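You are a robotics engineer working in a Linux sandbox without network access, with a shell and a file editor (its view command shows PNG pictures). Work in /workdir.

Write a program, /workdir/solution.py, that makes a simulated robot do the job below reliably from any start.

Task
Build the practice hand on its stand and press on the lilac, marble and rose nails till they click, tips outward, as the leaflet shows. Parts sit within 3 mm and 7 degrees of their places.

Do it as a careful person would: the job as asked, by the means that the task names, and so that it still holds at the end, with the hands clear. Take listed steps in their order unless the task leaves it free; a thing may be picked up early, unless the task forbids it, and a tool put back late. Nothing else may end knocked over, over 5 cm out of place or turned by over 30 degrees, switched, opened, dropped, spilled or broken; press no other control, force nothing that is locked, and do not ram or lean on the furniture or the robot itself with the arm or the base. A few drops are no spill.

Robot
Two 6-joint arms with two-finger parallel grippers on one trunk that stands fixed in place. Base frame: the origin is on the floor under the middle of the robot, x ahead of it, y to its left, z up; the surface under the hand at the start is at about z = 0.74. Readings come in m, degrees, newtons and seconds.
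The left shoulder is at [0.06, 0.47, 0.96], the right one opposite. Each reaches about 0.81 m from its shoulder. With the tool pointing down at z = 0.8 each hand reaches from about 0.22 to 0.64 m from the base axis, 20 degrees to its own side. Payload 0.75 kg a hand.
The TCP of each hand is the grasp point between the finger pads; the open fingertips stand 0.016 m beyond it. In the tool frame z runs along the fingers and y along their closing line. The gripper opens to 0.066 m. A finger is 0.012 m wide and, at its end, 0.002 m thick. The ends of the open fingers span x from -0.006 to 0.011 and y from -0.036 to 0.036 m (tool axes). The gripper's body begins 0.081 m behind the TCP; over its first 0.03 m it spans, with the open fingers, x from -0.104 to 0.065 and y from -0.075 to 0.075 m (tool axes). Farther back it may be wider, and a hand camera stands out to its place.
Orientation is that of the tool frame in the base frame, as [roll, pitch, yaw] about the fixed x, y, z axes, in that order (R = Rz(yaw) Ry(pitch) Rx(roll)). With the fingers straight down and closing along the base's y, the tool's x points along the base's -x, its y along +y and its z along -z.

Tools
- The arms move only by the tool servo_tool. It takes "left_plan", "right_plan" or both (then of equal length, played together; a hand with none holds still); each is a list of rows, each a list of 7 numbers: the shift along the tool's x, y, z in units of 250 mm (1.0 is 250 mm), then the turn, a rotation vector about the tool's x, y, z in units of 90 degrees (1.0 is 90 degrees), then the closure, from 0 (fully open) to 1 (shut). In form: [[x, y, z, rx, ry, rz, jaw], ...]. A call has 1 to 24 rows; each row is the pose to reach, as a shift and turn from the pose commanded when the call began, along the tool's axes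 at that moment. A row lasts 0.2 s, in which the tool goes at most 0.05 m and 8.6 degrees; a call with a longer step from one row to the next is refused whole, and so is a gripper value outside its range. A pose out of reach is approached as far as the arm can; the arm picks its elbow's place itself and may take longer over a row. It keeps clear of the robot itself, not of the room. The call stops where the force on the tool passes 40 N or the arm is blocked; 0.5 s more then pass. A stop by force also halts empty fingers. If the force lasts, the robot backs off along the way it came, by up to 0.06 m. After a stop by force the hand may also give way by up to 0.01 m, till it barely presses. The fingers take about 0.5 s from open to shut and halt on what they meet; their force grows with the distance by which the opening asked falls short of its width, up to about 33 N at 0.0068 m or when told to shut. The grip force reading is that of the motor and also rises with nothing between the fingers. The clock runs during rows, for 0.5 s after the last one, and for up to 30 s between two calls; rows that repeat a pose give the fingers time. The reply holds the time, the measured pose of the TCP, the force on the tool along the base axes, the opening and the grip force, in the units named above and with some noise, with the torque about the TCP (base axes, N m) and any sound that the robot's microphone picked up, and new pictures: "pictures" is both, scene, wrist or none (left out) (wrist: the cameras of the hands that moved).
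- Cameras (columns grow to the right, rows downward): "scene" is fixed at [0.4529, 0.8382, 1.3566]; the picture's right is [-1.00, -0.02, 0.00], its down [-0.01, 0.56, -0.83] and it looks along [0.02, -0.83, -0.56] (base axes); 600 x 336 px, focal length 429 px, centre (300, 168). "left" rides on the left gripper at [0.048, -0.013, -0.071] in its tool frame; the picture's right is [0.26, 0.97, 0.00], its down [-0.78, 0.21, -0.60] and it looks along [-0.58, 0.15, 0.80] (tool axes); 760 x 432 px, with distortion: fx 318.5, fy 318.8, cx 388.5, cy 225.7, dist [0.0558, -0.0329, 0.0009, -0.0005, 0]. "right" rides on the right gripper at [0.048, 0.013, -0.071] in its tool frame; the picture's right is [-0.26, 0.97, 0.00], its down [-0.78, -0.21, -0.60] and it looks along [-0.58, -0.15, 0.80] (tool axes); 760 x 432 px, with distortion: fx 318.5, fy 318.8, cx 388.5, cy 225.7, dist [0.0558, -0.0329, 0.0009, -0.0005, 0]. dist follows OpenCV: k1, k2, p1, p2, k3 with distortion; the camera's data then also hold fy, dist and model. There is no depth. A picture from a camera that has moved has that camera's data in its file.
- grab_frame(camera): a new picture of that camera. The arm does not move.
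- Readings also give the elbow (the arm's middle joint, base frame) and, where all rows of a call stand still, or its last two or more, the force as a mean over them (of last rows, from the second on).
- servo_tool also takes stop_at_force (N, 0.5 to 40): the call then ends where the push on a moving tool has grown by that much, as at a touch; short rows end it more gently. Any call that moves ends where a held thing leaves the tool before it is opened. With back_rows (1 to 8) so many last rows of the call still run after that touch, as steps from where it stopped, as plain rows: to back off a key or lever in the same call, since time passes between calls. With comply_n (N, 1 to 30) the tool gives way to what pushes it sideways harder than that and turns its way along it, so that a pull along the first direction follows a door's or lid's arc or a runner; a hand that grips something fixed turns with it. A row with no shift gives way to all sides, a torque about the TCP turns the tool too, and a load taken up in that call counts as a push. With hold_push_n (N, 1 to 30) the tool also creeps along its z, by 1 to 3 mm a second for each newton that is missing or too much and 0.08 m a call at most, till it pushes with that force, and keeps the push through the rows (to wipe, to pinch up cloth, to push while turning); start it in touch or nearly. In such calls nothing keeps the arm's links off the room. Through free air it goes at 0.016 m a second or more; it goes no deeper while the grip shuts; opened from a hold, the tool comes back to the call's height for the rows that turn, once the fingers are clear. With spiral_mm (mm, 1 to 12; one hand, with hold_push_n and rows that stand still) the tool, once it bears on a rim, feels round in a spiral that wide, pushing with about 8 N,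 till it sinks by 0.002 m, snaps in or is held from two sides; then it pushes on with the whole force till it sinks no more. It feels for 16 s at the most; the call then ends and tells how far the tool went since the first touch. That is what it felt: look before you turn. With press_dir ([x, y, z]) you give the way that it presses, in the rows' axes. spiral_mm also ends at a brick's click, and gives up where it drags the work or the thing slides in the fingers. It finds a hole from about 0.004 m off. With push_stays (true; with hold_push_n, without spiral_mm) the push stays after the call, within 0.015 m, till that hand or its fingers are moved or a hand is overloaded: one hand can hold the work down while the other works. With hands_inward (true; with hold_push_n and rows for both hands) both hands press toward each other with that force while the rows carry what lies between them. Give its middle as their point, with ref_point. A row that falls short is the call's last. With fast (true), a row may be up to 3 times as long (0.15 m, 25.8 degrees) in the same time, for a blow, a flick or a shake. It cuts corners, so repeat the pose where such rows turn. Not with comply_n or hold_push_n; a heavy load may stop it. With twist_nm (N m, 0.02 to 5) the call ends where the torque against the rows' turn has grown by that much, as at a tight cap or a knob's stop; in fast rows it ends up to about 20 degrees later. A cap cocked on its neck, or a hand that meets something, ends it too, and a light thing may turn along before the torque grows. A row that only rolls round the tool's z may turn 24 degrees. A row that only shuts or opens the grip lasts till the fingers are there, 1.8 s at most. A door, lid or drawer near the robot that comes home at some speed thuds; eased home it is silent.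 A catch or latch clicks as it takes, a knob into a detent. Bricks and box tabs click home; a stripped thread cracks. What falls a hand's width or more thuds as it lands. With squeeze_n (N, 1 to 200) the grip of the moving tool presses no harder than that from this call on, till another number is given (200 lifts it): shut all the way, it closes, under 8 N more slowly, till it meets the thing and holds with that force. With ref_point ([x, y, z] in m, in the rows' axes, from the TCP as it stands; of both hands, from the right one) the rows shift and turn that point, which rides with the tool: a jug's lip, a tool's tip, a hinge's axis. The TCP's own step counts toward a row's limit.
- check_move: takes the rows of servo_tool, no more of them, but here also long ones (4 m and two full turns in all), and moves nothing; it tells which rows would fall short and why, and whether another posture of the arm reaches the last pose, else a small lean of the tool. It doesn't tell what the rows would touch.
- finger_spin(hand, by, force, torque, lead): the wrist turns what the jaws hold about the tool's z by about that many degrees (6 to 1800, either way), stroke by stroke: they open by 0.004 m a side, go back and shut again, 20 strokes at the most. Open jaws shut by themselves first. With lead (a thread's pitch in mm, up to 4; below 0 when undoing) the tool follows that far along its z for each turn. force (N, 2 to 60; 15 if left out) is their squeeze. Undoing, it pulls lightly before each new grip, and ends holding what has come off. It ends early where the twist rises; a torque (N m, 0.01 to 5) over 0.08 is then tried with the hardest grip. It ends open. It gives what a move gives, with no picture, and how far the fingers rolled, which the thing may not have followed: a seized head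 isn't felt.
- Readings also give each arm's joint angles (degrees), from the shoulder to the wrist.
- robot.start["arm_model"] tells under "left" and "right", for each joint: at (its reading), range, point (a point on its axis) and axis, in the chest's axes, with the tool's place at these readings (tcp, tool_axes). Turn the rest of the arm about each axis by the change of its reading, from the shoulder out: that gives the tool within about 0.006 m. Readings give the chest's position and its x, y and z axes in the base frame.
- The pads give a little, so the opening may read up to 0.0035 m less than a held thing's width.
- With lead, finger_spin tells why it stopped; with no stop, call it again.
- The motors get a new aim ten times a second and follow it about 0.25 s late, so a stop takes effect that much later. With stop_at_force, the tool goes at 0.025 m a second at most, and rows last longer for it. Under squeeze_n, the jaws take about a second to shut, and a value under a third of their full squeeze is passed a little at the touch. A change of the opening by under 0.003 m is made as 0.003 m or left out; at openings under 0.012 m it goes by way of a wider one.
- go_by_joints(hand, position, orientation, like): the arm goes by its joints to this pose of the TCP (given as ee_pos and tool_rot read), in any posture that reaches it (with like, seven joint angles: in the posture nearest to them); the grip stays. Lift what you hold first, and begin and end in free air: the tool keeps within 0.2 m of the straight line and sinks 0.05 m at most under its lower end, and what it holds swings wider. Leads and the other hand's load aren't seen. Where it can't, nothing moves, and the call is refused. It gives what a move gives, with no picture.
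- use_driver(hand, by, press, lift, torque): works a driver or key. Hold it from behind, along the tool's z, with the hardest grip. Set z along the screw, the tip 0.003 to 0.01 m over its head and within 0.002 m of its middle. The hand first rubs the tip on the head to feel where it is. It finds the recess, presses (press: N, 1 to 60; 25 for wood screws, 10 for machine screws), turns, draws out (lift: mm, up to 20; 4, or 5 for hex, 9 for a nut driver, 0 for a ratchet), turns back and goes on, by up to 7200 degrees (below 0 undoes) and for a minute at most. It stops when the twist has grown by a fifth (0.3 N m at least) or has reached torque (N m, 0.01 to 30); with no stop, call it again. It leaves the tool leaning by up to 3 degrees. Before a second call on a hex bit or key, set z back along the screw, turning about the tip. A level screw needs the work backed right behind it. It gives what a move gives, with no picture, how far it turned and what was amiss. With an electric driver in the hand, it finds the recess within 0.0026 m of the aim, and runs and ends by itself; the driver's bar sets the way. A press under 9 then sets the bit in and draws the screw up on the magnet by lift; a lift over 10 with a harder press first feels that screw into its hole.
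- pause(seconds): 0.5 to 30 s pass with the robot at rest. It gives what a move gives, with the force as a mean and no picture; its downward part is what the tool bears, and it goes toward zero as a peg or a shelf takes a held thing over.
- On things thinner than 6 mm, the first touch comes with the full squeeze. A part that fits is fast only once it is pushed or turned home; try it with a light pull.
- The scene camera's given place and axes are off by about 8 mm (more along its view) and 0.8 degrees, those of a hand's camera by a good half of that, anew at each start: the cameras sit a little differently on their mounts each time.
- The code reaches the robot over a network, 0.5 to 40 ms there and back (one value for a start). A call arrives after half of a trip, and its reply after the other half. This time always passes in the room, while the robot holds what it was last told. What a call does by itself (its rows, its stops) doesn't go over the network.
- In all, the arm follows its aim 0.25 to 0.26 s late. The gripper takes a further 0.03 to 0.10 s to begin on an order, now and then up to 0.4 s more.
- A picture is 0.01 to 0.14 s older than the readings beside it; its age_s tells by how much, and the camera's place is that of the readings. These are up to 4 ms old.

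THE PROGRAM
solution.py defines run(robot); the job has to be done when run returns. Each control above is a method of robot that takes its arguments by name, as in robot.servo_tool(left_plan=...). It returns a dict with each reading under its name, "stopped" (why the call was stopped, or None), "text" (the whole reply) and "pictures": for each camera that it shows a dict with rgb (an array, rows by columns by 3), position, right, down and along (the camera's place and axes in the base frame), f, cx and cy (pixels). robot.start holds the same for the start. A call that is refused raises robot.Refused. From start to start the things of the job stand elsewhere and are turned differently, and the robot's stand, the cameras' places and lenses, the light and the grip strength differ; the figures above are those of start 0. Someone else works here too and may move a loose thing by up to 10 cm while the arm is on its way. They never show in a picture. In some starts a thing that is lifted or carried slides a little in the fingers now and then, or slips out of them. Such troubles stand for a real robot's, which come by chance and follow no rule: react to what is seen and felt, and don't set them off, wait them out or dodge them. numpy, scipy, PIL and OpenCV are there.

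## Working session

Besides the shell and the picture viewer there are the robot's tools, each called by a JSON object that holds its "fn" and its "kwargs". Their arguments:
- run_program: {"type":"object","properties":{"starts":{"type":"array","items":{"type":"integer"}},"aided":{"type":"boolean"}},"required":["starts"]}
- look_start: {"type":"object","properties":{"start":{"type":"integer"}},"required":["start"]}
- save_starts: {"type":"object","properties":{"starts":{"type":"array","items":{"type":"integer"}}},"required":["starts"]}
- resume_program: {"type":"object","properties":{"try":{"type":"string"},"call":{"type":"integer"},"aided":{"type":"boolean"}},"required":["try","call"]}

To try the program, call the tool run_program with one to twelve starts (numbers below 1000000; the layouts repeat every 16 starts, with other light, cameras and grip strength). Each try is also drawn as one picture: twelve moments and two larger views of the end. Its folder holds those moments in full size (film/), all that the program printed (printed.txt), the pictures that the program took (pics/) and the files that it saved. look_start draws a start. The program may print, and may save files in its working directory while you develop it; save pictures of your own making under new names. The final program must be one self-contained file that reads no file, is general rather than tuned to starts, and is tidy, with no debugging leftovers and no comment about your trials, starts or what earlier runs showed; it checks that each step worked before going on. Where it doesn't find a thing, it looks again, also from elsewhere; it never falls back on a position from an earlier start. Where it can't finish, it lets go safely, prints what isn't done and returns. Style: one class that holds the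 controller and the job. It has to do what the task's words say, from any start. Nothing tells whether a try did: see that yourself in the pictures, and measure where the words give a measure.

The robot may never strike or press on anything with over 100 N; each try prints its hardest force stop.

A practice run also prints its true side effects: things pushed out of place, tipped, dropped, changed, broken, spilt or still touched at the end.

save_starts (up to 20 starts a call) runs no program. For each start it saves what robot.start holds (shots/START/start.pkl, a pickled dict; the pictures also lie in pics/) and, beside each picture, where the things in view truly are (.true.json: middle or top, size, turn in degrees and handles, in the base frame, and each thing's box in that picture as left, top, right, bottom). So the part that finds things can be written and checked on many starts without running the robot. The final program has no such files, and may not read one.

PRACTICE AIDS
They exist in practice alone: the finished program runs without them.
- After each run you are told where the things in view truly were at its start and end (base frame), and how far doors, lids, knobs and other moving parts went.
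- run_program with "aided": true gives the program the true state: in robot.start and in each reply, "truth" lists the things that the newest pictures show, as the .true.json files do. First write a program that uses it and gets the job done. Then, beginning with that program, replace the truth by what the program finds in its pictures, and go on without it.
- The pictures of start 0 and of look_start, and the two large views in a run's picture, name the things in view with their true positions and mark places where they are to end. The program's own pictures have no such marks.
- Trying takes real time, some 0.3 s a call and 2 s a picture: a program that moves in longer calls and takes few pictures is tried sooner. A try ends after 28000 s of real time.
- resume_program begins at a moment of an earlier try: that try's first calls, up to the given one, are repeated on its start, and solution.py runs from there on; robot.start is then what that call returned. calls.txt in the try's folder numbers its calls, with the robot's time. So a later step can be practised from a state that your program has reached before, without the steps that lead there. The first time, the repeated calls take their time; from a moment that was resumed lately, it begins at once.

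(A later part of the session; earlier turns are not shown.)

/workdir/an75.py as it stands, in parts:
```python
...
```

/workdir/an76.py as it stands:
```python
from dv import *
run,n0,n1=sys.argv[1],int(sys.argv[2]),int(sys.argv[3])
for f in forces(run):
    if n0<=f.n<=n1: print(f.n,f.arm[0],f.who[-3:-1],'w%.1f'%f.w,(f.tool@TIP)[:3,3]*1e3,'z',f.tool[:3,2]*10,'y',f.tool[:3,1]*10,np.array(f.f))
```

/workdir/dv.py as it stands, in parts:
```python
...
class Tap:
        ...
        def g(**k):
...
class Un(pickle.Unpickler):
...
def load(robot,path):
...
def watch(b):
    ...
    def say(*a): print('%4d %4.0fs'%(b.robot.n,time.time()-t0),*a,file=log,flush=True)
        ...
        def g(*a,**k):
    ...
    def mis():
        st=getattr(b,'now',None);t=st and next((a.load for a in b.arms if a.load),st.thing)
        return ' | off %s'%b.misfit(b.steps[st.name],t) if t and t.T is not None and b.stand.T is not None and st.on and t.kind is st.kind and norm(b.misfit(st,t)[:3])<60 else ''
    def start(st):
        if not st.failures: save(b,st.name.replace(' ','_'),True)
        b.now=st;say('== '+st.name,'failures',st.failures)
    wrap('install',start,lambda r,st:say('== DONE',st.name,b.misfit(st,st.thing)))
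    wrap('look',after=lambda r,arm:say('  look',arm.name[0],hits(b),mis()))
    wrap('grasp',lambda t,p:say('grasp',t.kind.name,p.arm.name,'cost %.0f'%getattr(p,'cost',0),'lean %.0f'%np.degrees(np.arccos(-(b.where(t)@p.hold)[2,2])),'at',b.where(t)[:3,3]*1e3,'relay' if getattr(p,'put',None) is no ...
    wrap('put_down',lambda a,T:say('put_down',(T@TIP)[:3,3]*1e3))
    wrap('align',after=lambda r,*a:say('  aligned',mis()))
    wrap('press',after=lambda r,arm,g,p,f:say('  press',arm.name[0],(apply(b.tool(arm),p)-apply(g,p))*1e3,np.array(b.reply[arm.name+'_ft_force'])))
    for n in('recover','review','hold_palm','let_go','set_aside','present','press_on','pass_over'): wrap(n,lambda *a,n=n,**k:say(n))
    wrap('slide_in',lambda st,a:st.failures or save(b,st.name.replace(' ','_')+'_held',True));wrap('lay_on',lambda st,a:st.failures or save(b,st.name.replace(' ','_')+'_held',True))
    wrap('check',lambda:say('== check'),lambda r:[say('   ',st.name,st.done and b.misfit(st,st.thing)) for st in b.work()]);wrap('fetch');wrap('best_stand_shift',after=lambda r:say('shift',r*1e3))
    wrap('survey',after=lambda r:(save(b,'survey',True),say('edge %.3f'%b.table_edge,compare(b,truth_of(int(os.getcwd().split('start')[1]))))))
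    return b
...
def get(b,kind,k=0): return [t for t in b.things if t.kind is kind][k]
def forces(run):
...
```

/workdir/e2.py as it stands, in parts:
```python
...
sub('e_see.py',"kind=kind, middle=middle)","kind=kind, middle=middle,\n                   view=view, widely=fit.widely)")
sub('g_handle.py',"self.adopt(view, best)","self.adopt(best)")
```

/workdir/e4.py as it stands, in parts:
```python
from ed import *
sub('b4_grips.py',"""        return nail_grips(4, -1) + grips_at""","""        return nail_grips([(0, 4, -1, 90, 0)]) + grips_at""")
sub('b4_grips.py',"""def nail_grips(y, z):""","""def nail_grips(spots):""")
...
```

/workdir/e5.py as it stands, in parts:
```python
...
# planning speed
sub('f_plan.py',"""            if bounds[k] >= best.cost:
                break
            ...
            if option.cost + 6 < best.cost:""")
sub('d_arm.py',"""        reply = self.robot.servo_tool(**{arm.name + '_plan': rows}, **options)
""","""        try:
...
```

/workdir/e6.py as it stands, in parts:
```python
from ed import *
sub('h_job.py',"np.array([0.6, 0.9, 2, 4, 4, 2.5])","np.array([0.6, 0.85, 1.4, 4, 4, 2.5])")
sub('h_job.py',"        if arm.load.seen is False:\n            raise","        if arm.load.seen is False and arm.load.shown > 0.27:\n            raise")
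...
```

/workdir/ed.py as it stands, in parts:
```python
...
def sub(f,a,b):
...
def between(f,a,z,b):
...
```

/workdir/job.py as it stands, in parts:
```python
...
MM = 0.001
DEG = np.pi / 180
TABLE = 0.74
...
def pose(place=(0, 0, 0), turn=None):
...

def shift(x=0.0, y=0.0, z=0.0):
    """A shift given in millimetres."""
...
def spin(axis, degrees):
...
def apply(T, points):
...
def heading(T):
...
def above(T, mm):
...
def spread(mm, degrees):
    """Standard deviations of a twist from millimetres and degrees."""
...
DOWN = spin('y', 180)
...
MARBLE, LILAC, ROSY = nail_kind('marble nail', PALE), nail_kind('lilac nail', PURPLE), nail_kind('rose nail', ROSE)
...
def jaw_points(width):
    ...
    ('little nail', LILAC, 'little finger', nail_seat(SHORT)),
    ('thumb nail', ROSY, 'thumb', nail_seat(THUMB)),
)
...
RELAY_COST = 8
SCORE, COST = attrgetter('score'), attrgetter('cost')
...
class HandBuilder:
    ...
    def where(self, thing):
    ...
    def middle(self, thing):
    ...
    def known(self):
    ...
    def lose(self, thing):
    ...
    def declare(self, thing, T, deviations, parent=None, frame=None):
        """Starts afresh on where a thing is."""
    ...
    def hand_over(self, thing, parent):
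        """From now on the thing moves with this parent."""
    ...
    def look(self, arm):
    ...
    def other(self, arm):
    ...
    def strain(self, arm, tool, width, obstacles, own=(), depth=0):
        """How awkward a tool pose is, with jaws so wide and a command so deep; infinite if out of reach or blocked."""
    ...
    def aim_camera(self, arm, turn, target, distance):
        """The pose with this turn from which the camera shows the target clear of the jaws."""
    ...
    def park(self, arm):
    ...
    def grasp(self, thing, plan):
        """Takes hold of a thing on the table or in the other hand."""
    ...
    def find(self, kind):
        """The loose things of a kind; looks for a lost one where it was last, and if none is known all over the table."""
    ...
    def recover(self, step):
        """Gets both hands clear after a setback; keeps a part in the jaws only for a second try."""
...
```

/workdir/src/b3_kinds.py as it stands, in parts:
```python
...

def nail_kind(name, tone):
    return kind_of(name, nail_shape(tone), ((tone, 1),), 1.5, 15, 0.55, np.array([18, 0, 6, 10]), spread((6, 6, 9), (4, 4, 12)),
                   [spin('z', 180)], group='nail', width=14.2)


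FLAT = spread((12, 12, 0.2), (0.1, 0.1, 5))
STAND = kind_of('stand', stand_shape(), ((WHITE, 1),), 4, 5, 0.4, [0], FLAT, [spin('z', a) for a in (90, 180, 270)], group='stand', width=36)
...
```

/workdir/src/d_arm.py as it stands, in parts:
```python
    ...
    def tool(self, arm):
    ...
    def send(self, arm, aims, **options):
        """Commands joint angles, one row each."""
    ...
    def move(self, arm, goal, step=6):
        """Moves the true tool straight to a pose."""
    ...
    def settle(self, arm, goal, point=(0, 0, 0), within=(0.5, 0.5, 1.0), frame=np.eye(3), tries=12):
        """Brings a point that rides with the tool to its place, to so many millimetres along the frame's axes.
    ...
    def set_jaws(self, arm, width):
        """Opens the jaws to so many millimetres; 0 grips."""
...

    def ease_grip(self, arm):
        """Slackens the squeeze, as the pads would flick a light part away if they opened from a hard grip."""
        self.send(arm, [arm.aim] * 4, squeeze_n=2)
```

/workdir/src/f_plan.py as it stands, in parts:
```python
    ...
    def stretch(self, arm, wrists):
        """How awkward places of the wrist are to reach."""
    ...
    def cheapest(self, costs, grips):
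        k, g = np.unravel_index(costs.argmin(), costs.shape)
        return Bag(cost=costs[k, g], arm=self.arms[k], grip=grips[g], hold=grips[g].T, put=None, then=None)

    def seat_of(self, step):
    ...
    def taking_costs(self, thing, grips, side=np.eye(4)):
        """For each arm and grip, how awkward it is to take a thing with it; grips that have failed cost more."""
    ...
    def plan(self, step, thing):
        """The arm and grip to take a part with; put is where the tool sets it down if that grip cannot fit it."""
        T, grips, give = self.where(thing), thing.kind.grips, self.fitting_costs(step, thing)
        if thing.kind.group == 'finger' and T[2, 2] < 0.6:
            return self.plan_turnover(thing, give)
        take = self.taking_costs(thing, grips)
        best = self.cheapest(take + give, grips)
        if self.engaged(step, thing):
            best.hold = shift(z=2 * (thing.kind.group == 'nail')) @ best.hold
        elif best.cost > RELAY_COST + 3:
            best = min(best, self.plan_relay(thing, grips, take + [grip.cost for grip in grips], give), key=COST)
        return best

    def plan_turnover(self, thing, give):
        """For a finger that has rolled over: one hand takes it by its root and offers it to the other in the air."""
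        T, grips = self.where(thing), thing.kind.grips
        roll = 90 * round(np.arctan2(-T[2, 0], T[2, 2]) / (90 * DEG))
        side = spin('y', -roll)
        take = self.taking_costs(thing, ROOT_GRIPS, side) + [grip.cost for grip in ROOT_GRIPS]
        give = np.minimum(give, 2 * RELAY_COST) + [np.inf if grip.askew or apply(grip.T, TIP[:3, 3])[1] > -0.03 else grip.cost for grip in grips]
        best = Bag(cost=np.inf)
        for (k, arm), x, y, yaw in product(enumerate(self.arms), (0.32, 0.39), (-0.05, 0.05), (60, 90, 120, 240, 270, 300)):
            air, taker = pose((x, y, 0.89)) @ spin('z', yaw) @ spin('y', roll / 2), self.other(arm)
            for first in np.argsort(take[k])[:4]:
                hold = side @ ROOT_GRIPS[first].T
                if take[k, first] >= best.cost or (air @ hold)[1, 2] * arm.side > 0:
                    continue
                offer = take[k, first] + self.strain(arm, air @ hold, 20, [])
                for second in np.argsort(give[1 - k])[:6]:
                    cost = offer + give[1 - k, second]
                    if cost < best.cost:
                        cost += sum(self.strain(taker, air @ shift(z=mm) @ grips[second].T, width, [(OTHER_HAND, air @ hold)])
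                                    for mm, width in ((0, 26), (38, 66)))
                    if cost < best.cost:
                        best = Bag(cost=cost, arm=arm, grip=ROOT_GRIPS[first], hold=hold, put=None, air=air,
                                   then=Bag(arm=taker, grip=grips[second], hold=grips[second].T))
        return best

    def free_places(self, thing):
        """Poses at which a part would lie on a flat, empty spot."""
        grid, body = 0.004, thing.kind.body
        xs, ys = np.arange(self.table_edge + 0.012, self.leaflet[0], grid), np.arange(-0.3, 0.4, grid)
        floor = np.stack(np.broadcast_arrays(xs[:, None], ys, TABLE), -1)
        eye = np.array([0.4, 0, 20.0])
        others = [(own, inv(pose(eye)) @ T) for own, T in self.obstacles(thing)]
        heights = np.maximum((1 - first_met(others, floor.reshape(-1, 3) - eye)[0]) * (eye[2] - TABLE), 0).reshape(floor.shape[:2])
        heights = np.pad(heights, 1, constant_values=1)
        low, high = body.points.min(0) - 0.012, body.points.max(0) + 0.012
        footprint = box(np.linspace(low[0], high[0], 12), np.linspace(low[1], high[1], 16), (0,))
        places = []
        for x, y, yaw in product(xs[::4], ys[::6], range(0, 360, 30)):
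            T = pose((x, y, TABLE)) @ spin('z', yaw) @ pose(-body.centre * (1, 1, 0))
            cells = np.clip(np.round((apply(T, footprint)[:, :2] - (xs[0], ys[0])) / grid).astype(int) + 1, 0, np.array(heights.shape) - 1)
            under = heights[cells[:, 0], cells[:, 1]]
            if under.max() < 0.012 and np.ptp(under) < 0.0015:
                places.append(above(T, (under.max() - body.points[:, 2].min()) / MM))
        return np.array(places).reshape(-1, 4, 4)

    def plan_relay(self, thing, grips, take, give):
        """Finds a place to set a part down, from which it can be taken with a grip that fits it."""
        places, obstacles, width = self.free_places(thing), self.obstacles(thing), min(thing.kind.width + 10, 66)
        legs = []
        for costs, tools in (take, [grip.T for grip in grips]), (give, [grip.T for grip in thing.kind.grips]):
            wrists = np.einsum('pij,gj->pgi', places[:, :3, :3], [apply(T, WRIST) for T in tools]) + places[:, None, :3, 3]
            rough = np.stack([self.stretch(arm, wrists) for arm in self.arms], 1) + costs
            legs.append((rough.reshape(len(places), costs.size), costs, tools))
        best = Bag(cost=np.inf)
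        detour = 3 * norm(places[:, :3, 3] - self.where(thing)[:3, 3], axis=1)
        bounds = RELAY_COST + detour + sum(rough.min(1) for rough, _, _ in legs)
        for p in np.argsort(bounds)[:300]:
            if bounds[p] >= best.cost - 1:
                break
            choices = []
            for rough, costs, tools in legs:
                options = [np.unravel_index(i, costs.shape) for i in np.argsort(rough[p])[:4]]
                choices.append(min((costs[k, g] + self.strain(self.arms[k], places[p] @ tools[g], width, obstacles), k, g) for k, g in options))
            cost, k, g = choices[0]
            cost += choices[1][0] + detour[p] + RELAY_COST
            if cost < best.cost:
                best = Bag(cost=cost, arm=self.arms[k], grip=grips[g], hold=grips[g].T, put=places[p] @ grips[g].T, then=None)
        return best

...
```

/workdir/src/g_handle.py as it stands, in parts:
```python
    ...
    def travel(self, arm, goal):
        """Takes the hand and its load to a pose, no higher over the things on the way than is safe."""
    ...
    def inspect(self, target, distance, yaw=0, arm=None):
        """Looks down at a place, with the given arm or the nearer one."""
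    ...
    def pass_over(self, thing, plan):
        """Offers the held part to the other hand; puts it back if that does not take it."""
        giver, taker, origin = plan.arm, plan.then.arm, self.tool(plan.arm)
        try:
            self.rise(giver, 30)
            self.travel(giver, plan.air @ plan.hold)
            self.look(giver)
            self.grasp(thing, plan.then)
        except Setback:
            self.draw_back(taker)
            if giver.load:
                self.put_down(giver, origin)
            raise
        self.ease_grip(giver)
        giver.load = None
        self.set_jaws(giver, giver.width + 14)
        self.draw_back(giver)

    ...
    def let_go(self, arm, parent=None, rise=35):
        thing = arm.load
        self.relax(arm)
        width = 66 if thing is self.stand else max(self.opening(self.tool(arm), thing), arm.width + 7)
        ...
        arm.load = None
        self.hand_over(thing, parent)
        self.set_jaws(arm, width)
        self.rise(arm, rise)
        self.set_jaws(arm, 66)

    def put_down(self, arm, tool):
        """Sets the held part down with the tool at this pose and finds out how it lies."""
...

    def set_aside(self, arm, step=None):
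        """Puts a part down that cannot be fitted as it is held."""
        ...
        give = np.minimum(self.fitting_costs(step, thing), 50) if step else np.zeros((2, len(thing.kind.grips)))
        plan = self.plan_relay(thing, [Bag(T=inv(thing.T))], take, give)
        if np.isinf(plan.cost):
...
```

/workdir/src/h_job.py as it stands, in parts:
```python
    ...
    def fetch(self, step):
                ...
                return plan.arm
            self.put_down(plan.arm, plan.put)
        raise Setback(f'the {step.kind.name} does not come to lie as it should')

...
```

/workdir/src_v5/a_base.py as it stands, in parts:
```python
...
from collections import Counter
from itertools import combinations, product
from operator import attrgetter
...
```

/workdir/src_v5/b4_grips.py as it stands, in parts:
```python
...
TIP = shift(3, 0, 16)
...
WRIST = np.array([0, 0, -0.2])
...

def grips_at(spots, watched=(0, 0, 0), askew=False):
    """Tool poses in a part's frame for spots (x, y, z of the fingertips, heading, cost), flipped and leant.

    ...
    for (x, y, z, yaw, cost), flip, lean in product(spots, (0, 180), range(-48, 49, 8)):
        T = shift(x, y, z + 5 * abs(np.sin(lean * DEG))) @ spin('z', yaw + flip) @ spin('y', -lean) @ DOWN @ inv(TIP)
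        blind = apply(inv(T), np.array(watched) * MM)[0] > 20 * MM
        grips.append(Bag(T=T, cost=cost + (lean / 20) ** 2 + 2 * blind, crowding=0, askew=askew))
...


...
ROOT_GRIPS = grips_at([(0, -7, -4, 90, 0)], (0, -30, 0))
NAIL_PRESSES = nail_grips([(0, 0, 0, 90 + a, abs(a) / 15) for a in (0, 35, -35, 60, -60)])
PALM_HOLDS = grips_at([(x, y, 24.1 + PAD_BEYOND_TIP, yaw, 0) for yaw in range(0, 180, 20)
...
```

View /workdir/v/a.png

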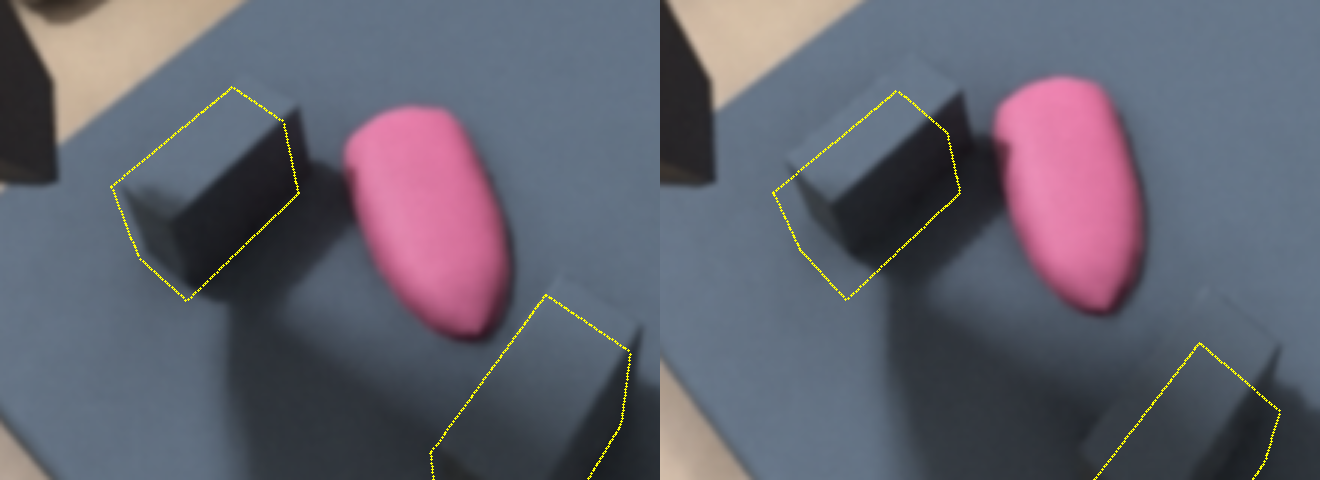

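```bash
cd /workdir && python3 - <<'E'
from ed import *
sub('b4_grips.py','''def grips_at(spots, watched=(0, 0, 0), askew=False):''','''def leaning(x, y, z, yaw, lean):
    """The tool's pose with the fingertips at a point, at a heading and leant towards its camera."""
    return shift(x, y, z) @ spin('z', yaw) @ spin('y', -lean) @ DOWN @ inv(TIP)


def grips_at(spots, watched=(0, 0, 0), askew=False):''')
sub('b4_grips.py','''        T = shift(x, y, z + 5 * abs(np.sin(lean * DEG))) @ spin('z', yaw + flip) @ spin('y', -lean) @ DOWN @ inv(TIP)
''','''        T = leaning(x, y, z + 5 * abs(np.sin(lean * DEG)), yaw + flip, lean)
''')
sub('b4_grips.py','''NAIL_PRESSES =''','''# a nail on its back is taken at a slant, swung round till it hangs tip down, and drawn over that tip
FLIP_TAKE = Bag(T=leaning(0, 4, 2.2, 90, -40), cost=0, askew=False)
FLIP_START, FLIP_END = leaning(0, -20, 23, 270, 60), leaning(0, 3, 10, 270, 52)
NAIL_PRESSES =''')
sub('b3_kinds.py','''def nail_kind(name, tone):''','''def nail_kind(name, tone):''')
sub('b3_kinds.py','''FLAT = spread(''','''ON_ITS_BACK = shift(z=2.65) @ spin('x', 6) @ spin('y', 180) @ shift(z=-2.65)
FLAT = spread(''')
sub('f_plan.py','''        return Bag(cost=costs[k, g], arm=self.arms[k], grip=grips[g], hold=grips[g].T, put=None, then=None)
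''','''        return Bag(cost=costs[k, g], arm=self.arms[k], grip=grips[g], hold=grips[g].T, put=None, then=None)
''')
sub('f_plan.py','''            return self.plan_turnover(thing, give)
''','''            return self.plan_turnover(thing, give)
        if thing.kind.group == 'nail' and T[2, 2] < 0:
            return self.plan_flip(thing, give)
''')
sub('f_plan.py','''    def free_places(self, thing):''','''    def plan_flip(self, thing, give):
        """For a nail on its back: flips it over if it can be taken for that, or else moves it to where it can."""
        grips, again = thing.kind.grips, (thing.kind.grips, give)
        flip = self.plan_relay(thing, ([Bag(T=FLIP_END)], self.taking_costs(thing, [FLIP_TAKE], ON_ITS_BACK)), again)
        flip.grip, flip.hold = FLIP_TAKE, FLIP_TAKE.T
        if flip.cost > 4 * RELAY_COST:
            take = self.taking_costs(thing, grips, ON_ITS_BACK) + [grip.cost for grip in grips]
            flip = min(flip, self.plan_relay(thing, (grips, take), ([FLIP_TAKE], np.full((2, 1), 2 * RELAY_COST))), key=COST)
        if np.isfinite(flip.cost):
            flip.hold = ON_ITS_BACK @ flip.hold
        return flip

    def free_places(self, thing):''')
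between('f_plan.py','    def plan_relay(','        best = Bag(cost=np.inf)\n        detour','''    def plan_relay(self, thing, first, second):
        """Finds a place to set a part down with one of the first grips and take it with one of the second.

        Each comes as the grips and their costs for either arm.
        """
        places, obstacles, width = self.free_places(thing), self.obstacles(thing), min(thing.kind.width + 10, 66)
        legs = []
        for grips, costs in first, second:
            wrists = np.einsum('pij,gj->pgi', places[:, :3, :3], [apply(grip.T, WRIST) for grip in grips]) + places[:, None, :3, 3]
            rough = np.stack([self.stretch(arm, wrists) for arm in self.arms], 1) + costs
            legs.append((rough.reshape(len(places), costs.size), costs, grips))
''')
sub('f_plan.py','''            for rough, costs, tools in legs:''','''            for rough, costs, grips in legs:''')
sub('f_plan.py','''places[p] @ tools[g], width''','''places[p] @ grips[g].T, width''')
sub('f_plan.py','''                best = Bag(cost=cost, arm=self.arms[k], grip=grips[g], hold=grips[g].T, put=places[p] @ grips[g].T, then=None)''','''                grip = first[0][g]
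                best = Bag(cost=cost, arm=self.arms[k], grip=grip, hold=grip.T, put=places[p] @ grip.T, then=None)''')
sub('f_plan.py','''self.plan_relay(thing, grips, take + [grip.cost for grip in grips], give)''','''self.plan_relay(thing, (grips, take + [grip.cost for grip in grips]), (grips, give))''')
sub('f_plan.py','''        grips, again = thing.kind.grips, (thing.kind.grips, give)
        flip = self.plan_relay(thing, ([Bag(T=FLIP_END)], self.taking_costs(thing, [FLIP_TAKE], ON_ITS_BACK)), again)
''','''        grips = thing.kind.grips
        flip = self.plan_relay(thing, ([Bag(T=FLIP_END)], self.taking_costs(thing, [FLIP_TAKE], ON_ITS_BACK)), (grips, give))
''')
sub('g_handle.py','''self.plan_relay(thing, [Bag(T=inv(thing.T))], take, give)''','''self.plan_relay(thing, ([Bag(T=inv(thing.T))], take), (thing.kind.grips, give))''')
sub('g_handle.py','''    def set_aside(self, arm, step=None):''','''    def flip(self, arm, end):
        """Draws the held nail over its tip, so that it swings between the slack pads and falls right side up."""
        thing, start = arm.load, end @ inv(FLIP_END) @ FLIP_START
        self.travel(arm, above(start, 10))
        self.settle(arm, above(start, 2), TIP[:3, 3], (3, 3, 1.5), tries=3)
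        self.ease_grip(arm)
        self.move(arm, end, 3)
        self.let_go(arm)
        self.lose(thing)
        self.inspect(apply(end, TIP[:3, 3]), 0.19, 30, arm)

    def set_aside(self, arm, step=None):''')
sub('h_job.py','''            self.put_down(plan.arm, plan.put)
        raise''','''            (self.flip if plan.grip is FLIP_TAKE else self.put_down)(plan.arm, plan.put)
        raise''')
E
./build.sh; grep -n "def plan_relay" -A32 src/f_plan.py | tail -18; python3 - <<'E'
import pickle
for r in ('053_start70','053_start77','053_start74'): print(r,[ (n,pickle.load(open('/workdir/runs/%s/%s.ck'%(r,n),'rb'))[0]) for n in ('survey','cradle_bar','middle_nail')])
E
```

```text
159-            if bounds[p] >= best.cost - 1:
160-                break
161-            choices = []
162-            for rough, costs, grips in legs:
163-                options = [np.unravel_index(i, costs.shape) for i in np.argsort(rough[p])[:4]]
164-                choices.append(min((costs[k, g] + self.strain(self.arms[k], places[p] @ grips[g].T, width, obstacles), k, g) for k, g in options))
165-            cost, k, g = choices[0]
166-            cost += choices[1][0] + detour[p] + RELAY_COST
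167-            if cost < best.cost:
168-                grip = first[0][g]
169-                best = Bag(cost=cost, arm=self.arms[k], grip=grip, hold=grip.T, put=places[p] @ grip.T, then=None)
170-        return best
171-
172-    def plan_hold(self, arm, finger, busy):
173-        """A pose in which shut jaws hold the palm down near a finger, clear of the other hand at its poses."""
174-        palm = self.steps['palm'].thing
175-        T, obstacles = self.where(palm), self.obstacles(palm) + self.family_shapes(palm) + [(OTHER_HAND, tool) for tool in busy]
176-        costs = [hold.cost + norm((hold.T @ TIP - finger.T)[:2, 3]) / 0.015 for hold in PALM_HOLDS]
053_start70 [('survey', 30), ('cradle_bar', 47), ('middle_nail', 343)]
053_start77 [('survey', 30), ('cradle_bar', 50), ('middle_nail', 337)]
053_start74 [('survey', 29), ('cradle_bar', 29), ('middle_nail', 313)]
```

```bash
cd /workdir && cat > xflip.py <<'E'
from dv import *
def true_of(b,t,near):
    c=[x for x in b.reply.get('truth') or [] if x['name']==t.kind.name]
    return min(c,key=lambda x:norm(np.array(x['centre'])-near)) if c else None
def views(b,t,arm):
    for lean,yaw,d in ((0,0,.12),(30,0,.12),(30,90,.12),(42,0,.12),(42,90,.12)):
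        h=heading(b.where(t));opts=[]
        for a in b.arms:
            for k in (0,180):
                G=b.aim_camera(a,spin('z',h+yaw+k)@spin('y',-lean)@DOWN,b.middle(t),d)
                low=(apply(G,jaw_points(66))[:,2].min()-TABLE)/MM
                G=above(G,max(0,16-low));opts.append((b.strain(a,G,66,b.obstacles())+3*(a is not arm),a,G))
        c,a,G=min(opts,key=lambda o:o[0])
        if np.isinf(c): continue
        b.park(b.other(a));b.set_jaws(a,66);b.travel(a,G);b.look(a);b.say('VIEW',t.kind.name,lean,yaw)
        if t.T is None: return
def run(robot,path,rounds=2,look=True):
    b=load(robot,path)
    for kind in (ROSY,MARBLE,LILAC):
        t=b.find(kind)[0]
        for k in range(rounds*2):
          try:
            over=b.where(t)[2,2]<0;side=ON_ITS_BACK if over else np.eye(4);zero=np.zeros((2,len(kind.grips)))
            if over: p=b.plan_flip(t,zero)
            else:
                p=b.plan_relay(t,([Bag(T=FLIP_END)],b.taking_costs(t,[FLIP_TAKE])),([FLIP_TAKE],np.zeros((2,1))));p.grip=FLIP_TAKE;p.hold=FLIP_TAKE.T
                if np.isinf(p.cost): p=b.plan_relay(t,(kind.grips,b.taking_costs(t,kind.grips)+[g.cost for g in kind.grips]),([FLIP_TAKE],np.zeros((2,1))))
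            if np.isinf(p.cost): print('no plan');break
            b.grasp(t,p);goal=apply(p.put,TIP[:3,3])
            (b.flip if p.grip is FLIP_TAKE else b.put_down)(p.arm,p.put)
            x=true_of(b,t,goal);print(b.robot.n,kind.name,'over' if over else 'up','flip' if p.grip is FLIP_TAKE else 'relay','cost %.0f'%p.cost,p.arm.name,x and (np.round((np.array(x['centre'])-goal)*1e3),x['tilt']),flush=True)
            c=[u for u in b.known() if u.kind is kind and norm(b.middle(u)-x['centre'])<.04]
            t=c[0] if c else t
            T=pose(np.array(x['centre'])+(b.middle(t)-x['centre'])*(1,1,0)*0)@spin('z',heading(b.where(t)) if c else x['yaw'])@pose(-kind.body.centre)
            b.declare(t,T@(ON_ITS_BACK if x['tilt']>120 else np.eye(4)),spread((6,6,1),(1,1,5)));b.look(p.arm)
            if look and k<2 and t.T is not None: views(b,t,p.arm)
            if t.T is None: print('lost');break
          except Setback as e:
            print('setback',e);b.recover(b.steps['thumb nail'])
            if t.T is None: break
E
cat > solution.py <<'E'
import sys; sys.path.insert(0,'/workdir')
import xflip
def run(robot): xflip.run(robot,'053_start74/survey')
E
```

```text
(no output)
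```

{"fn": "resume_program", "kwargs": {"try": "053_start74", "call": 29, "aided": true}}

```text
start 74: the program ran to its end; ended at 371 s after 108 calls; force stops 0; side effects: none; picture: runs/057_start74/film.png
truly, at the start (base frame, m): hand stand middle [0.443, 0.072, 0.759], turned -90.0 degrees; purple cradle bar middle [0.283, 0.195, 0.754], turned 81.0 degrees; practice palm middle [0.467, 0.246, 0.758], turned 2.0 degrees; long practice finger middle [0.409, -0.076, 0.754], turned -110.0 degrees; practice thumb middle [0.446, -0.13, 0.755], turned -90.0 degrees; medium practice finger middle [0.44, -0.172, 0.754], turned 93.0 degrees; short practice finger middle [0.445, -0.21, 0.754], turned -90.0 degrees; medium practice finger middle [0.437, -0.25, 0.754], turned -90.0 degrees; lilac nail middle [0.322, -0.13, 0.76], turned -90.0 degrees; rose nail middle [0.322, -0.17, 0.76], turned -90.0 degrees; marble nail middle [0.322, -0.21, 0.76], turned -90.0 degrees; lilac nail middle [0.322, -0.25, 0.76], turned -90.0 degrees; finger board middle [0.395, -0.17, 0.749], turned -90.0 degrees; palm board middle [0.41, 0.275, 0.743], turned -90.0 degrees; leaflet middle [0.741, 0.114, 0.873], turned -98.0 degrees
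truly, at the end (base frame, m): hand stand middle [0.443, 0.072, 0.759], turned -90.0 degrees; purple cradle bar middle [0.283, 0.195, 0.754], turned 81.0 degrees; practice palm middle [0.467, 0.246, 0.758], turned 2.0 degrees; long practice finger middle [0.407, -0.074, 0.754], turned -111.0 degrees; practice thumb middle [0.445, -0.129, 0.755], turned -91.0 degrees; medium practice finger middle [0.437, -0.172, 0.754], turned 92.0 degrees; short practice finger middle [0.443, -0.209, 0.754], turned -91.0 degrees; medium practice finger middle [0.434, -0.249, 0.754], turned -91.0 degrees; marble nail middle [0.356, -0.245, 0.748], turned 75.0 degrees; lilac nail middle [0.374, -0.231, 0.748], turned 26.0 degrees; rose nail middle [0.358, -0.165, 0.748], turned 180.0 degrees; marble nail middle [0.31, -0.208, 0.76], turned -83.0 degrees; lilac nail middle [0.318, -0.248, 0.76], turned -91.0 degrees; palm board middle [0.41, 0.275, 0.743], turned -90.0 degrees; finger board middle [0.391, -0.168, 0.749], turned -91.0 degrees; leaflet middle [0.741, 0.114, 0.873], turned -98.0 degrees
51 rose nail up flip cost 9 right (array([-5., 11., -8.]), 174)
setback the rose nail slipped out
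setback the marble nail slipped out
setback the lilac nail slipped out
```

```bash
cd /workdir && python3 lg.py 057 29 140 mid | cut -c1-120 | head -60; python3 an76.py 057 44 50;  python3 an76.py 057 76 90 | cut -c1-130
```

```text
##### 057_start74
  29    1s grasp rose nail right cost 9 lean 39 at [ 326.3 -175.5  762.9] relay
  31    6s   look r
  33   11s   look r
  39   17s   width 12.6 [-0.  -0.  -0.7 -0.6  0.  -0.1]
  44   34s let_go
  51   48s   look r
  52   50s   look r
  54   54s   look r
  54   54s VIEW rose nail 0 0
  57   61s   look r
  57   61s VIEW rose nail 30 0
  61   71s   look r
  61   71s VIEW rose nail 30 90
  65   81s   look r
  65   81s VIEW rose nail 42 0
  69   91s   look r
  69   91s VIEW rose nail 42 90
  69   93s grasp rose nail right cost 16 lean 46 at [ 350.4 -201.5  754.9] relay
  71  101s   look r
  73  104s   look r
  82  120s   width 12.9 [-0.  -1.3  3.4  0.6 -0.1  0. ]
  87  135s    >> stopped in row 3 (right hand): the held thing left the tool; the commanded pose is now the measured one
  87  135s recover
  88  136s review
  92  146s   look l
  92  148s grasp marble nail right cost 11 lean 40 at [327.1 -94.7 761.9] relay
  96  159s   look r
  98  163s   look r
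 105  170s   width 12.9 [-0.  -0.7 -0.  -1.5  0.1 -0.1]
 110  187s    >> stopped in row 13 (right hand): the held thing left the tool; the commanded pose is now the measured on
 110  187s recover
 111  188s review
 115  198s   look l
 115  201s grasp lilac nail right cost 10 lean 40 at [ 326.1 -134.3  761.8] relay
 119  212s   look r
 121  216s   look r
 127  223s   width 12.9 [-0.  -0.3 -0.1 -1.1  0.1 -0.1]
 132  239s    >> stopped in row 11 (right hand): the held thing left the tool; the commanded pose is now the measured on
 132  239s recover
 133  241s review
 137  251s   look l
44 r ['flip', 'move'] w13.6 [ 349.3 -206.7  756.2] z [-0.   7.9 -6.1] y [-10.   -0.1  -0. ] [-0.9 -2.3  2.4]
45 r ['flip', 'let_go'] w13.6 [ 349.3 -206.7  756.2] z [-0.   7.9 -6.1] y [-10.   -0.1  -0. ] [ 0.8 -0.8  0.7]
46 r ['flip', 'let_go'] w20.4 [ 349.3 -206.8  756.2] z [-0.1  7.9 -6.1] y [-10.   -0.1   0. ] [-3.7 -1.1  2.5]
47 r ['rise', 'move'] w20.4 [ 350.5 -207.1  789.2] z [-0.   7.9 -6.1] y [-10.  -0.   0.] [ 2.5  0.9 -3.5]
48 r ['flip', 'let_go'] w66.0 [ 350.5 -207.2  789.4] z [-0.   7.9 -6.1] y [-10.   0.   0.] [ 0.5 -0.7 -2.4]
49 r ['inspect', 'travel'] w66.0 [ 342.4 -204.4  832.3] z [-4.7  0.9 -8.8] y [-6.6  6.2  4.2] [-0.1 -1.8 -4.7]
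50 r ['inspect', 'travel'] w66.0 [ 344.8 -203.8  843.5] z [-2.9 -1.7 -9.4] y [-5.   8.6 -0. ] [ 0.4  0.7 -0.1]
76 r ['reach_for', 'settle'] w21.8 [ 350.  -204.4  775.3] z [-0.6  7.1 -7. ] y [10.   0.3 -0.5] [-1.9 -0.6 -1.1]
77 r ['reach_for', 'move'] w21.8 [ 351.  -204.5  756.8] z [-0.6  7.1 -7. ] y [10.   0.3 -0.5] [-2.7 -0.1 -0.5]
78 r ['reach_for', 'settle'] w21.8 [ 351.2 -204.6  755.9] z [-0.6  7.1 -7. ] y [10.   0.3 -0.5] [ 1.1  0.9 -0.9]
79 r ['reach_for', 'bear_down'] w21.8 [ 351.1 -204.8  755.9] z [-0.6  7.1 -7. ] y [10.   0.3 -0.5] [0.5 0.2 2.2]
80 r ['reach_for', 'bear_down'] w21.8 [ 351.1 -206.2  754.7] z [-0.6  7.1 -7.1] y [10.   0.4 -0.4] [0.9 0.6 5. ]
81 r ['grasp'] w12.9 [ 351.5 -206.2  754.8] z [-0.5  7.1 -7.1] y [10.   0.4 -0.4] [-0.3  0.5  4.1]
82 r ['grasp'] w12.9 [ 351.5 -206.2  754.8] z [-0.5  7.1 -7.1] y [10.   0.4 -0.4] [ 0.1 -0.2  4.4]
83 r ['travel', 'drive'] w12.9 [ 351.4 -206.3  754.8] z [-0.5  7.1 -7.1] y [10.   0.3 -0.5] [-0.2 -0.4  0.5]
84 r ['flip', 'travel'] w12.9 [ 352.4 -208.   788.4] z [-0.5  7.9 -6.1] y [0.1 6.1 7.9] [-1.4 -0.1  2.4]
85 r ['flip', 'travel'] w12.9 [ 368.3 -207.7  778.5] z [ 0.1  8.7 -5. ] y [-10.    0.   -0.1] [ 2.6  1.1 -1.2]
86 r ['flip', 'settle'] w12.9 [ 365.2 -208.3  770.2] z [ 0.   8.6 -5. ] y [-10.   0.  -0.] [ 1.   0.4 -1.9]
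87 r ['flip'] w0.3 [ 364.6 -208.4  770. ] z [-0.   8.6 -5. ] y [-10.  -0.   0.] [ 0.7  1.  -2.3]
88 r ['rise', 'move'] w0.3 [ 364.1 -208.7  797.8] z [-0.   8.6 -5.1] y [-10.    0.    0.1] [ 2.6  1.2 -2.4]
89 r ['park', 'travel'] w0.3 [ 318.4 -320.   898.4] z [-2.5  3.1 -9.2] y [-5.   7.7  3.9] [ 8.3  2.7 -0.6]
90 r ['park', 'travel'] w0.3 [ 308.1 -360.3  935.7] z [  0.   0. -10.] y [-0. 10.  0.] [ 2.2  0.2 -0.5]
```

```bash
cd /workdir && python3 - <<'E'
from ed import *
between('d_arm.py','    def ease_grip(',None,'''    def slacken(self, arm, force):
        """Squeezes with no more than this force till the jaws are set anew."""
        self.send(arm, [arm.aim] * 4, squeeze_n=force)

    def release(self, arm, width):
        """Opens from a slack grip, as the pads would flick a light part away from a hard one."""
        arm.load = None
        with suppress(Setback):
            self.slacken(arm, 2)
        self.set_jaws(arm, width)
''')
sub('a_base.py','from itertools','from contextlib import suppress\nfrom itertools')
sub('g_handle.py','''        self.ease_grip(arm)
        arm.load = None
        self.hand_over(thing, parent)
        self.set_jaws(arm, width)
''','''        self.hand_over(thing, parent)
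        self.release(arm, width)
''')
sub('g_handle.py','''        self.ease_grip(giver)
        giver.load = None
        self.set_jaws(giver, giver.width + 14)
''','''        self.release(giver, giver.width + 14)
''')
sub('g_handle.py','self.ease_grip(arm)','self.slacken(arm, 12)')
s=open('xflip.py').read().replace("spread((6,6,1),(1,1,5)))","spread((6,6,4),(1,1,5)))");open('xflip.py','w').write(s)
E
./build.sh
```

```text
(no output)
```

{"fn": "resume_program", "kwargs": {"try": "053_start74", "call": 29, "aided": true}}

```text
start 74: the program crashed; ended at 603 s after 194 calls; force stops 0; side effects: none; picture: runs/058_start74/film.png
truly, at the start (base frame, m): hand stand middle [0.443, 0.072, 0.759], turned -90.0 degrees; purple cradle bar middle [0.283, 0.195, 0.754], turned 81.0 degrees; practice palm middle [0.467, 0.246, 0.758], turned 2.0 degrees; long practice finger middle [0.409, -0.076, 0.754], turned -110.0 degrees; practice thumb middle [0.446, -0.13, 0.755], turned -90.0 degrees; medium practice finger middle [0.44, -0.172, 0.754], turned 93.0 degrees; short practice finger middle [0.445, -0.21, 0.754], turned -90.0 degrees; medium practice finger middle [0.437, -0.25, 0.754], turned -90.0 degrees; lilac nail middle [0.322, -0.13, 0.76], turned -90.0 degrees; rose nail middle [0.322, -0.17, 0.76], turned -90.0 degrees; marble nail middle [0.322, -0.21, 0.76], turned -90.0 degrees; lilac nail middle [0.322, -0.25, 0.76], turned -90.0 degrees; finger board middle [0.395, -0.17, 0.749], turned -90.0 degrees; palm board middle [0.41, 0.275, 0.743], turned -90.0 degrees; leaflet middle [0.741, 0.114, 0.873], turned -98.0 degrees
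truly, at the end (base frame, m): hand stand middle [0.443, 0.072, 0.759], turned -90.0 degrees; purple cradle bar middle [0.283, 0.195, 0.754], turned 81.0 degrees; practice palm middle [0.467, 0.246, 0.758], turned 2.0 degrees; long practice finger middle [0.419, -0.065, 0.754], turned -108.0 degrees; practice thumb middle [0.458, -0.119, 0.755], turned -87.0 degrees; medium practice finger middle [0.453, -0.162, 0.754], turned 95.0 degrees; short practice finger middle [0.461, -0.199, 0.754], turned -89.0 degrees; medium practice finger middle [0.454, -0.24, 0.754], turned -89.0 degrees; marble nail middle [0.352, -0.177, 0.748], turned -155.0 degrees; lilac nail middle [0.408, -0.186, 0.748], turned 105.0 degrees; rose nail middle [0.365, -0.155, 0.748], turned 171.0 degrees; marble nail middle [0.332, -0.2, 0.76], turned -89.0 degrees; lilac nail middle [0.337, -0.24, 0.76], turned -91.0 degrees; finger board middle [0.41, -0.155, 0.749], turned -88.0 degrees; palm board middle [0.41, 0.275, 0.743], turned -90.0 degrees
"<frozen runpy>", line 88, in _run_code
  File "solution.py", line 3, in run
    def run(robot): xflip.run(robot,'053_start74/survey')
                    ~~~~~~~~~^^^^^^^^^^^^^^^^^^^^^^^^^^^^
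  File "/workdir/xflip.py", line 29, in run
    b.grasp(t,p);goal=apply(p.put,TIP[:3,3])
    ~~~~~~~^^^^^
  File "/workdir/dv.py", line 86, in g
    try: r=f(*a,**k)
           ~^^^^^^^^
  File "/workdir/job.py", line 1552, in grasp
    self.reach_for(thing, plan, aloft)
    ~~~~~~~~~~~~~~^^^^^^^^^^^^^^^^^^^^
  File "/workdir/job.py", line 1524, in reach_for
    view = self.look(arm)
  File "/workdir/dv.py", line 86, in g
    try: r=f(*a,**k)
           ~^^^^^^^^
  File "/workdir/job.py", line 1116, in look
    self.observe(view)
    ~~~~~~~~~~~~^^^^^^
  File "/workdir/job.py", line 1089, in observe
    self.follow_nudge(view, thing)
    ~~~~~~~~~~~~~~~~~^^^^^^^^^^^^^
  File "/workdir/job.py", line 1099, in follow_nudge
    fit = self.match(view, [thing], True)
  File "/workdir/job.py", line 1061, in match
    fit = align(view, bodies, self.scene(camera, others), A @ self.doubt @ A.T + noise, widely)
  File "/workdir/job.py", line 388, in align
    twists, reach = (search(view, bodies, covers, doubt), np.full(count, 10)) if widely else (np.zeros((count, 6)), None)
                     ~~~~~~^^^^^^^^^^^^^^^^^^^^^^^^^^^^^
  File "/workdir/job.py", line 377, in search
    at = pixels + np.einsum('nik,dk->dni', moves @ main, draws, optimize=True)
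                  ~~~~~~~~~^^^^^^^^^^^^^^^^^^^^^^^^^^^^^^^^^^^^^^^^^^^^^^^^^^^
    operands, contraction_list = einsum_path(*operands, optimize=optimize,
                                 ~~~~~~~~~~~^^^^^^^^^^^^^^^^^^^^^^^^^^^^^^
                                             einsum_call=True)
                                             ^^^^^^^^^^^^^^^^^
    raise ValueError("Size of label '%s' for operand %d (%d) "
                     "does not match previous terms (%d)."
                     % (char, tnum, dimension_dict[char], dim))
ValueError: Size of label 'k' for operand 1 (4) does not match previous terms (6).
```

```bash
cd /workdir && grep -v "^ \|Traceback" runs/058*/printed.txt | cut -c1-120; python3 lg.py 058 29 200 mid | grep -v "look\|VIEW" | cut -c1-110; python3 - <<'E'
from dv import *
for f in forces('058'):
    if norm(f.f)>9 or f.f[2]>6: print(f.n,f.arm[0],f.who[-3:-1],'w%.1f'%f.w,(f.tool@TIP)[:3,3]*1e3,'z',f.tool[:3,2]*10,np.array(f.f))
E
python3 an75.py 058 finger_board 29 200 | cut -c1-50
```

```text
52 rose nail up flip cost 9 right (array([-4., 14., -8.]), 174)
98 rose nail over flip cost 25 right (array([-4., 11., -8.]), 0)
setback the jaws did not close on the rose nail as they should
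setback the rose nail is not where it was
setback the marble nail slipped out
185 lilac nail up flip cost 16 right (array([ 4., 10., -8.]), 174)
setback the jaws did not close on the lilac nail as they should
ValueError: Size of label 'k' for operand 1 (4) does not match previous terms (6).
##### 058_start74
  29    1s grasp rose nail right cost 9 lean 39 at [ 326.3 -175.5  762.9] relay
  40   17s   width 12.6 [ 0.  -0.3 -0.7 -0.8  0.  -0.1]
  45   31s let_go
  70   88s grasp rose nail right cost 25 lean 46 at [ 350.2 -198.6  755.2] relay
  85  116s   width 13.299999999999999 [ 0.  -0.7  2.8  0.6  0.   0. ]
  91  135s let_go
 110  194s grasp rose nail right cost 9 lean 40 at [ 365.  -225.6  749.9] relay
 124  223s   !! in grasp the jaws did not close on the rose nail as they should
 124  223s recover
 126  227s review
 129  238s grasp rose nail right cost 12 lean 40 at [ 364.8 -225.4  750. ] relay
 134  250s   !! in grasp the rose nail is not where it was
 134  250s recover
 135  252s review
 141  278s grasp marble nail right cost 18 lean 40 at [326.5 -94.2 760.7] relay
 151  296s   width 13.299999999999999 [-0.1 -0.9 -0.3 -0.8  0.1 -0.1]
 156  313s    >> stopped in row 8 (right hand): the held thing left the tool; the commanded pose is now the me
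 156  313s recover
 157  315s review
 161  328s grasp lilac nail right cost 16 lean 40 at [ 325.4 -133.3  761.3] relay
 173  351s   width 12.9 [ 0.  -0.9  0.2 -0.5 -0.  -0. ]
 178  368s let_go
 199  426s grasp lilac nail right cost 18 lean 45 at [ 371.2 -250.7  752.1] relay
41 r ['flip', 'travel'] w12.6 [ 338.  -177.6  800.4] z [-4.3  7.5 -5. ] [ 7.4  2.8 -5. ]
56 r ['travel'] w66.0 [ 357.2 -202.8  789.7] z [-3.2 -0.3 -9.5] [-8.7 -5.2  1. ]
59 r ['travel'] w66.0 [ 358.7 -196.8  781. ] z [-3.6 -2.5 -9. ] [-7.2 -6.7  1.9]
63 r ['travel'] w66.0 [ 352.9 -191.6  794. ] z [-3.2 -3.9 -8.7] [-7.2 -8.5  0.9]
64 r ['travel'] w66.0 [ 366.  -198.   801.1] z [-6.  -1.3 -7.9] [-8.7 -6.2  2.3]
68 r ['travel'] w66.0 [ 349.  -185.   801.1] z [-1.6 -6.1 -7.8] [ 8.3 10.  -3.4]
100 r ['travel'] w66.0 [ 368.9 -224.8  783.8] z [ -0.5  -0.3 -10. ] [ 6.4  5.6 -3.4]
107 r ['travel'] w66.0 [ 353.1 -245.9  783. ] z [-0.3 -1.9 -9.8] [ 6.9  5.2 -3.2]
122 r ['grasp'] w0.0 [ 364.8 -230.6  753.9] z [-0.7  6.3 -7.7] [ 0.4 -0.2  6.6]
123 r ['grasp'] w0.0 [ 364.9 -230.6  753.9] z [-0.7  6.3 -7.7] [-0.8  0.2  6.1]
152 r ['flip', 'travel'] w13.3 [ 347.  -172.   805.4] z [-5.   7.1 -4.9] [ 7.   3.3 -5.4]
160 l ['inspect', 'travel'] w66.0 [378.2  87.9 881.8] z [ -0.6   0.7 -10. ] [ 6.3 -7.   0.4]
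189 r ['travel'] w65.6 [ 371.1 -250.1  792.8] z [-3.3 -0.3 -9.4] [-7.5 -4.8  2.6]
193 r ['travel'] w65.6 [ 365.8 -236.6  793.7] z [-0.1 -4.6 -8.9] [ 7.   6.  -2.8]
210 r ['reach_for', 'bear_down'] w28.6 [ 370.3 -255.9  755.1] z [-0.9  6.9 -7.2] [-1.4 -1.6  7.8]
213 r ['grasp'] w24.8 [ 370.5 -255.1  754.8] z [-0.9  6.9 -7.2] [-0.8 -1.8  7.2]
31 r true [ 395 -170  749] y-90 t0 | est before 
52 r true [ 393 -170  749] y-90 t0 | est before 
98 r true [ 395 -170  749] y-90 t0 | est before 
106 r true [ 395 -169  749] y-90 t0 | est before 
129 l true [ 399 -167  749] y-89 t0 | est before 
161 l true [ 400 -169  749] y-89 t0 | est before 
185 r true [ 401 -168  749] y-89 t0 | est before 
```

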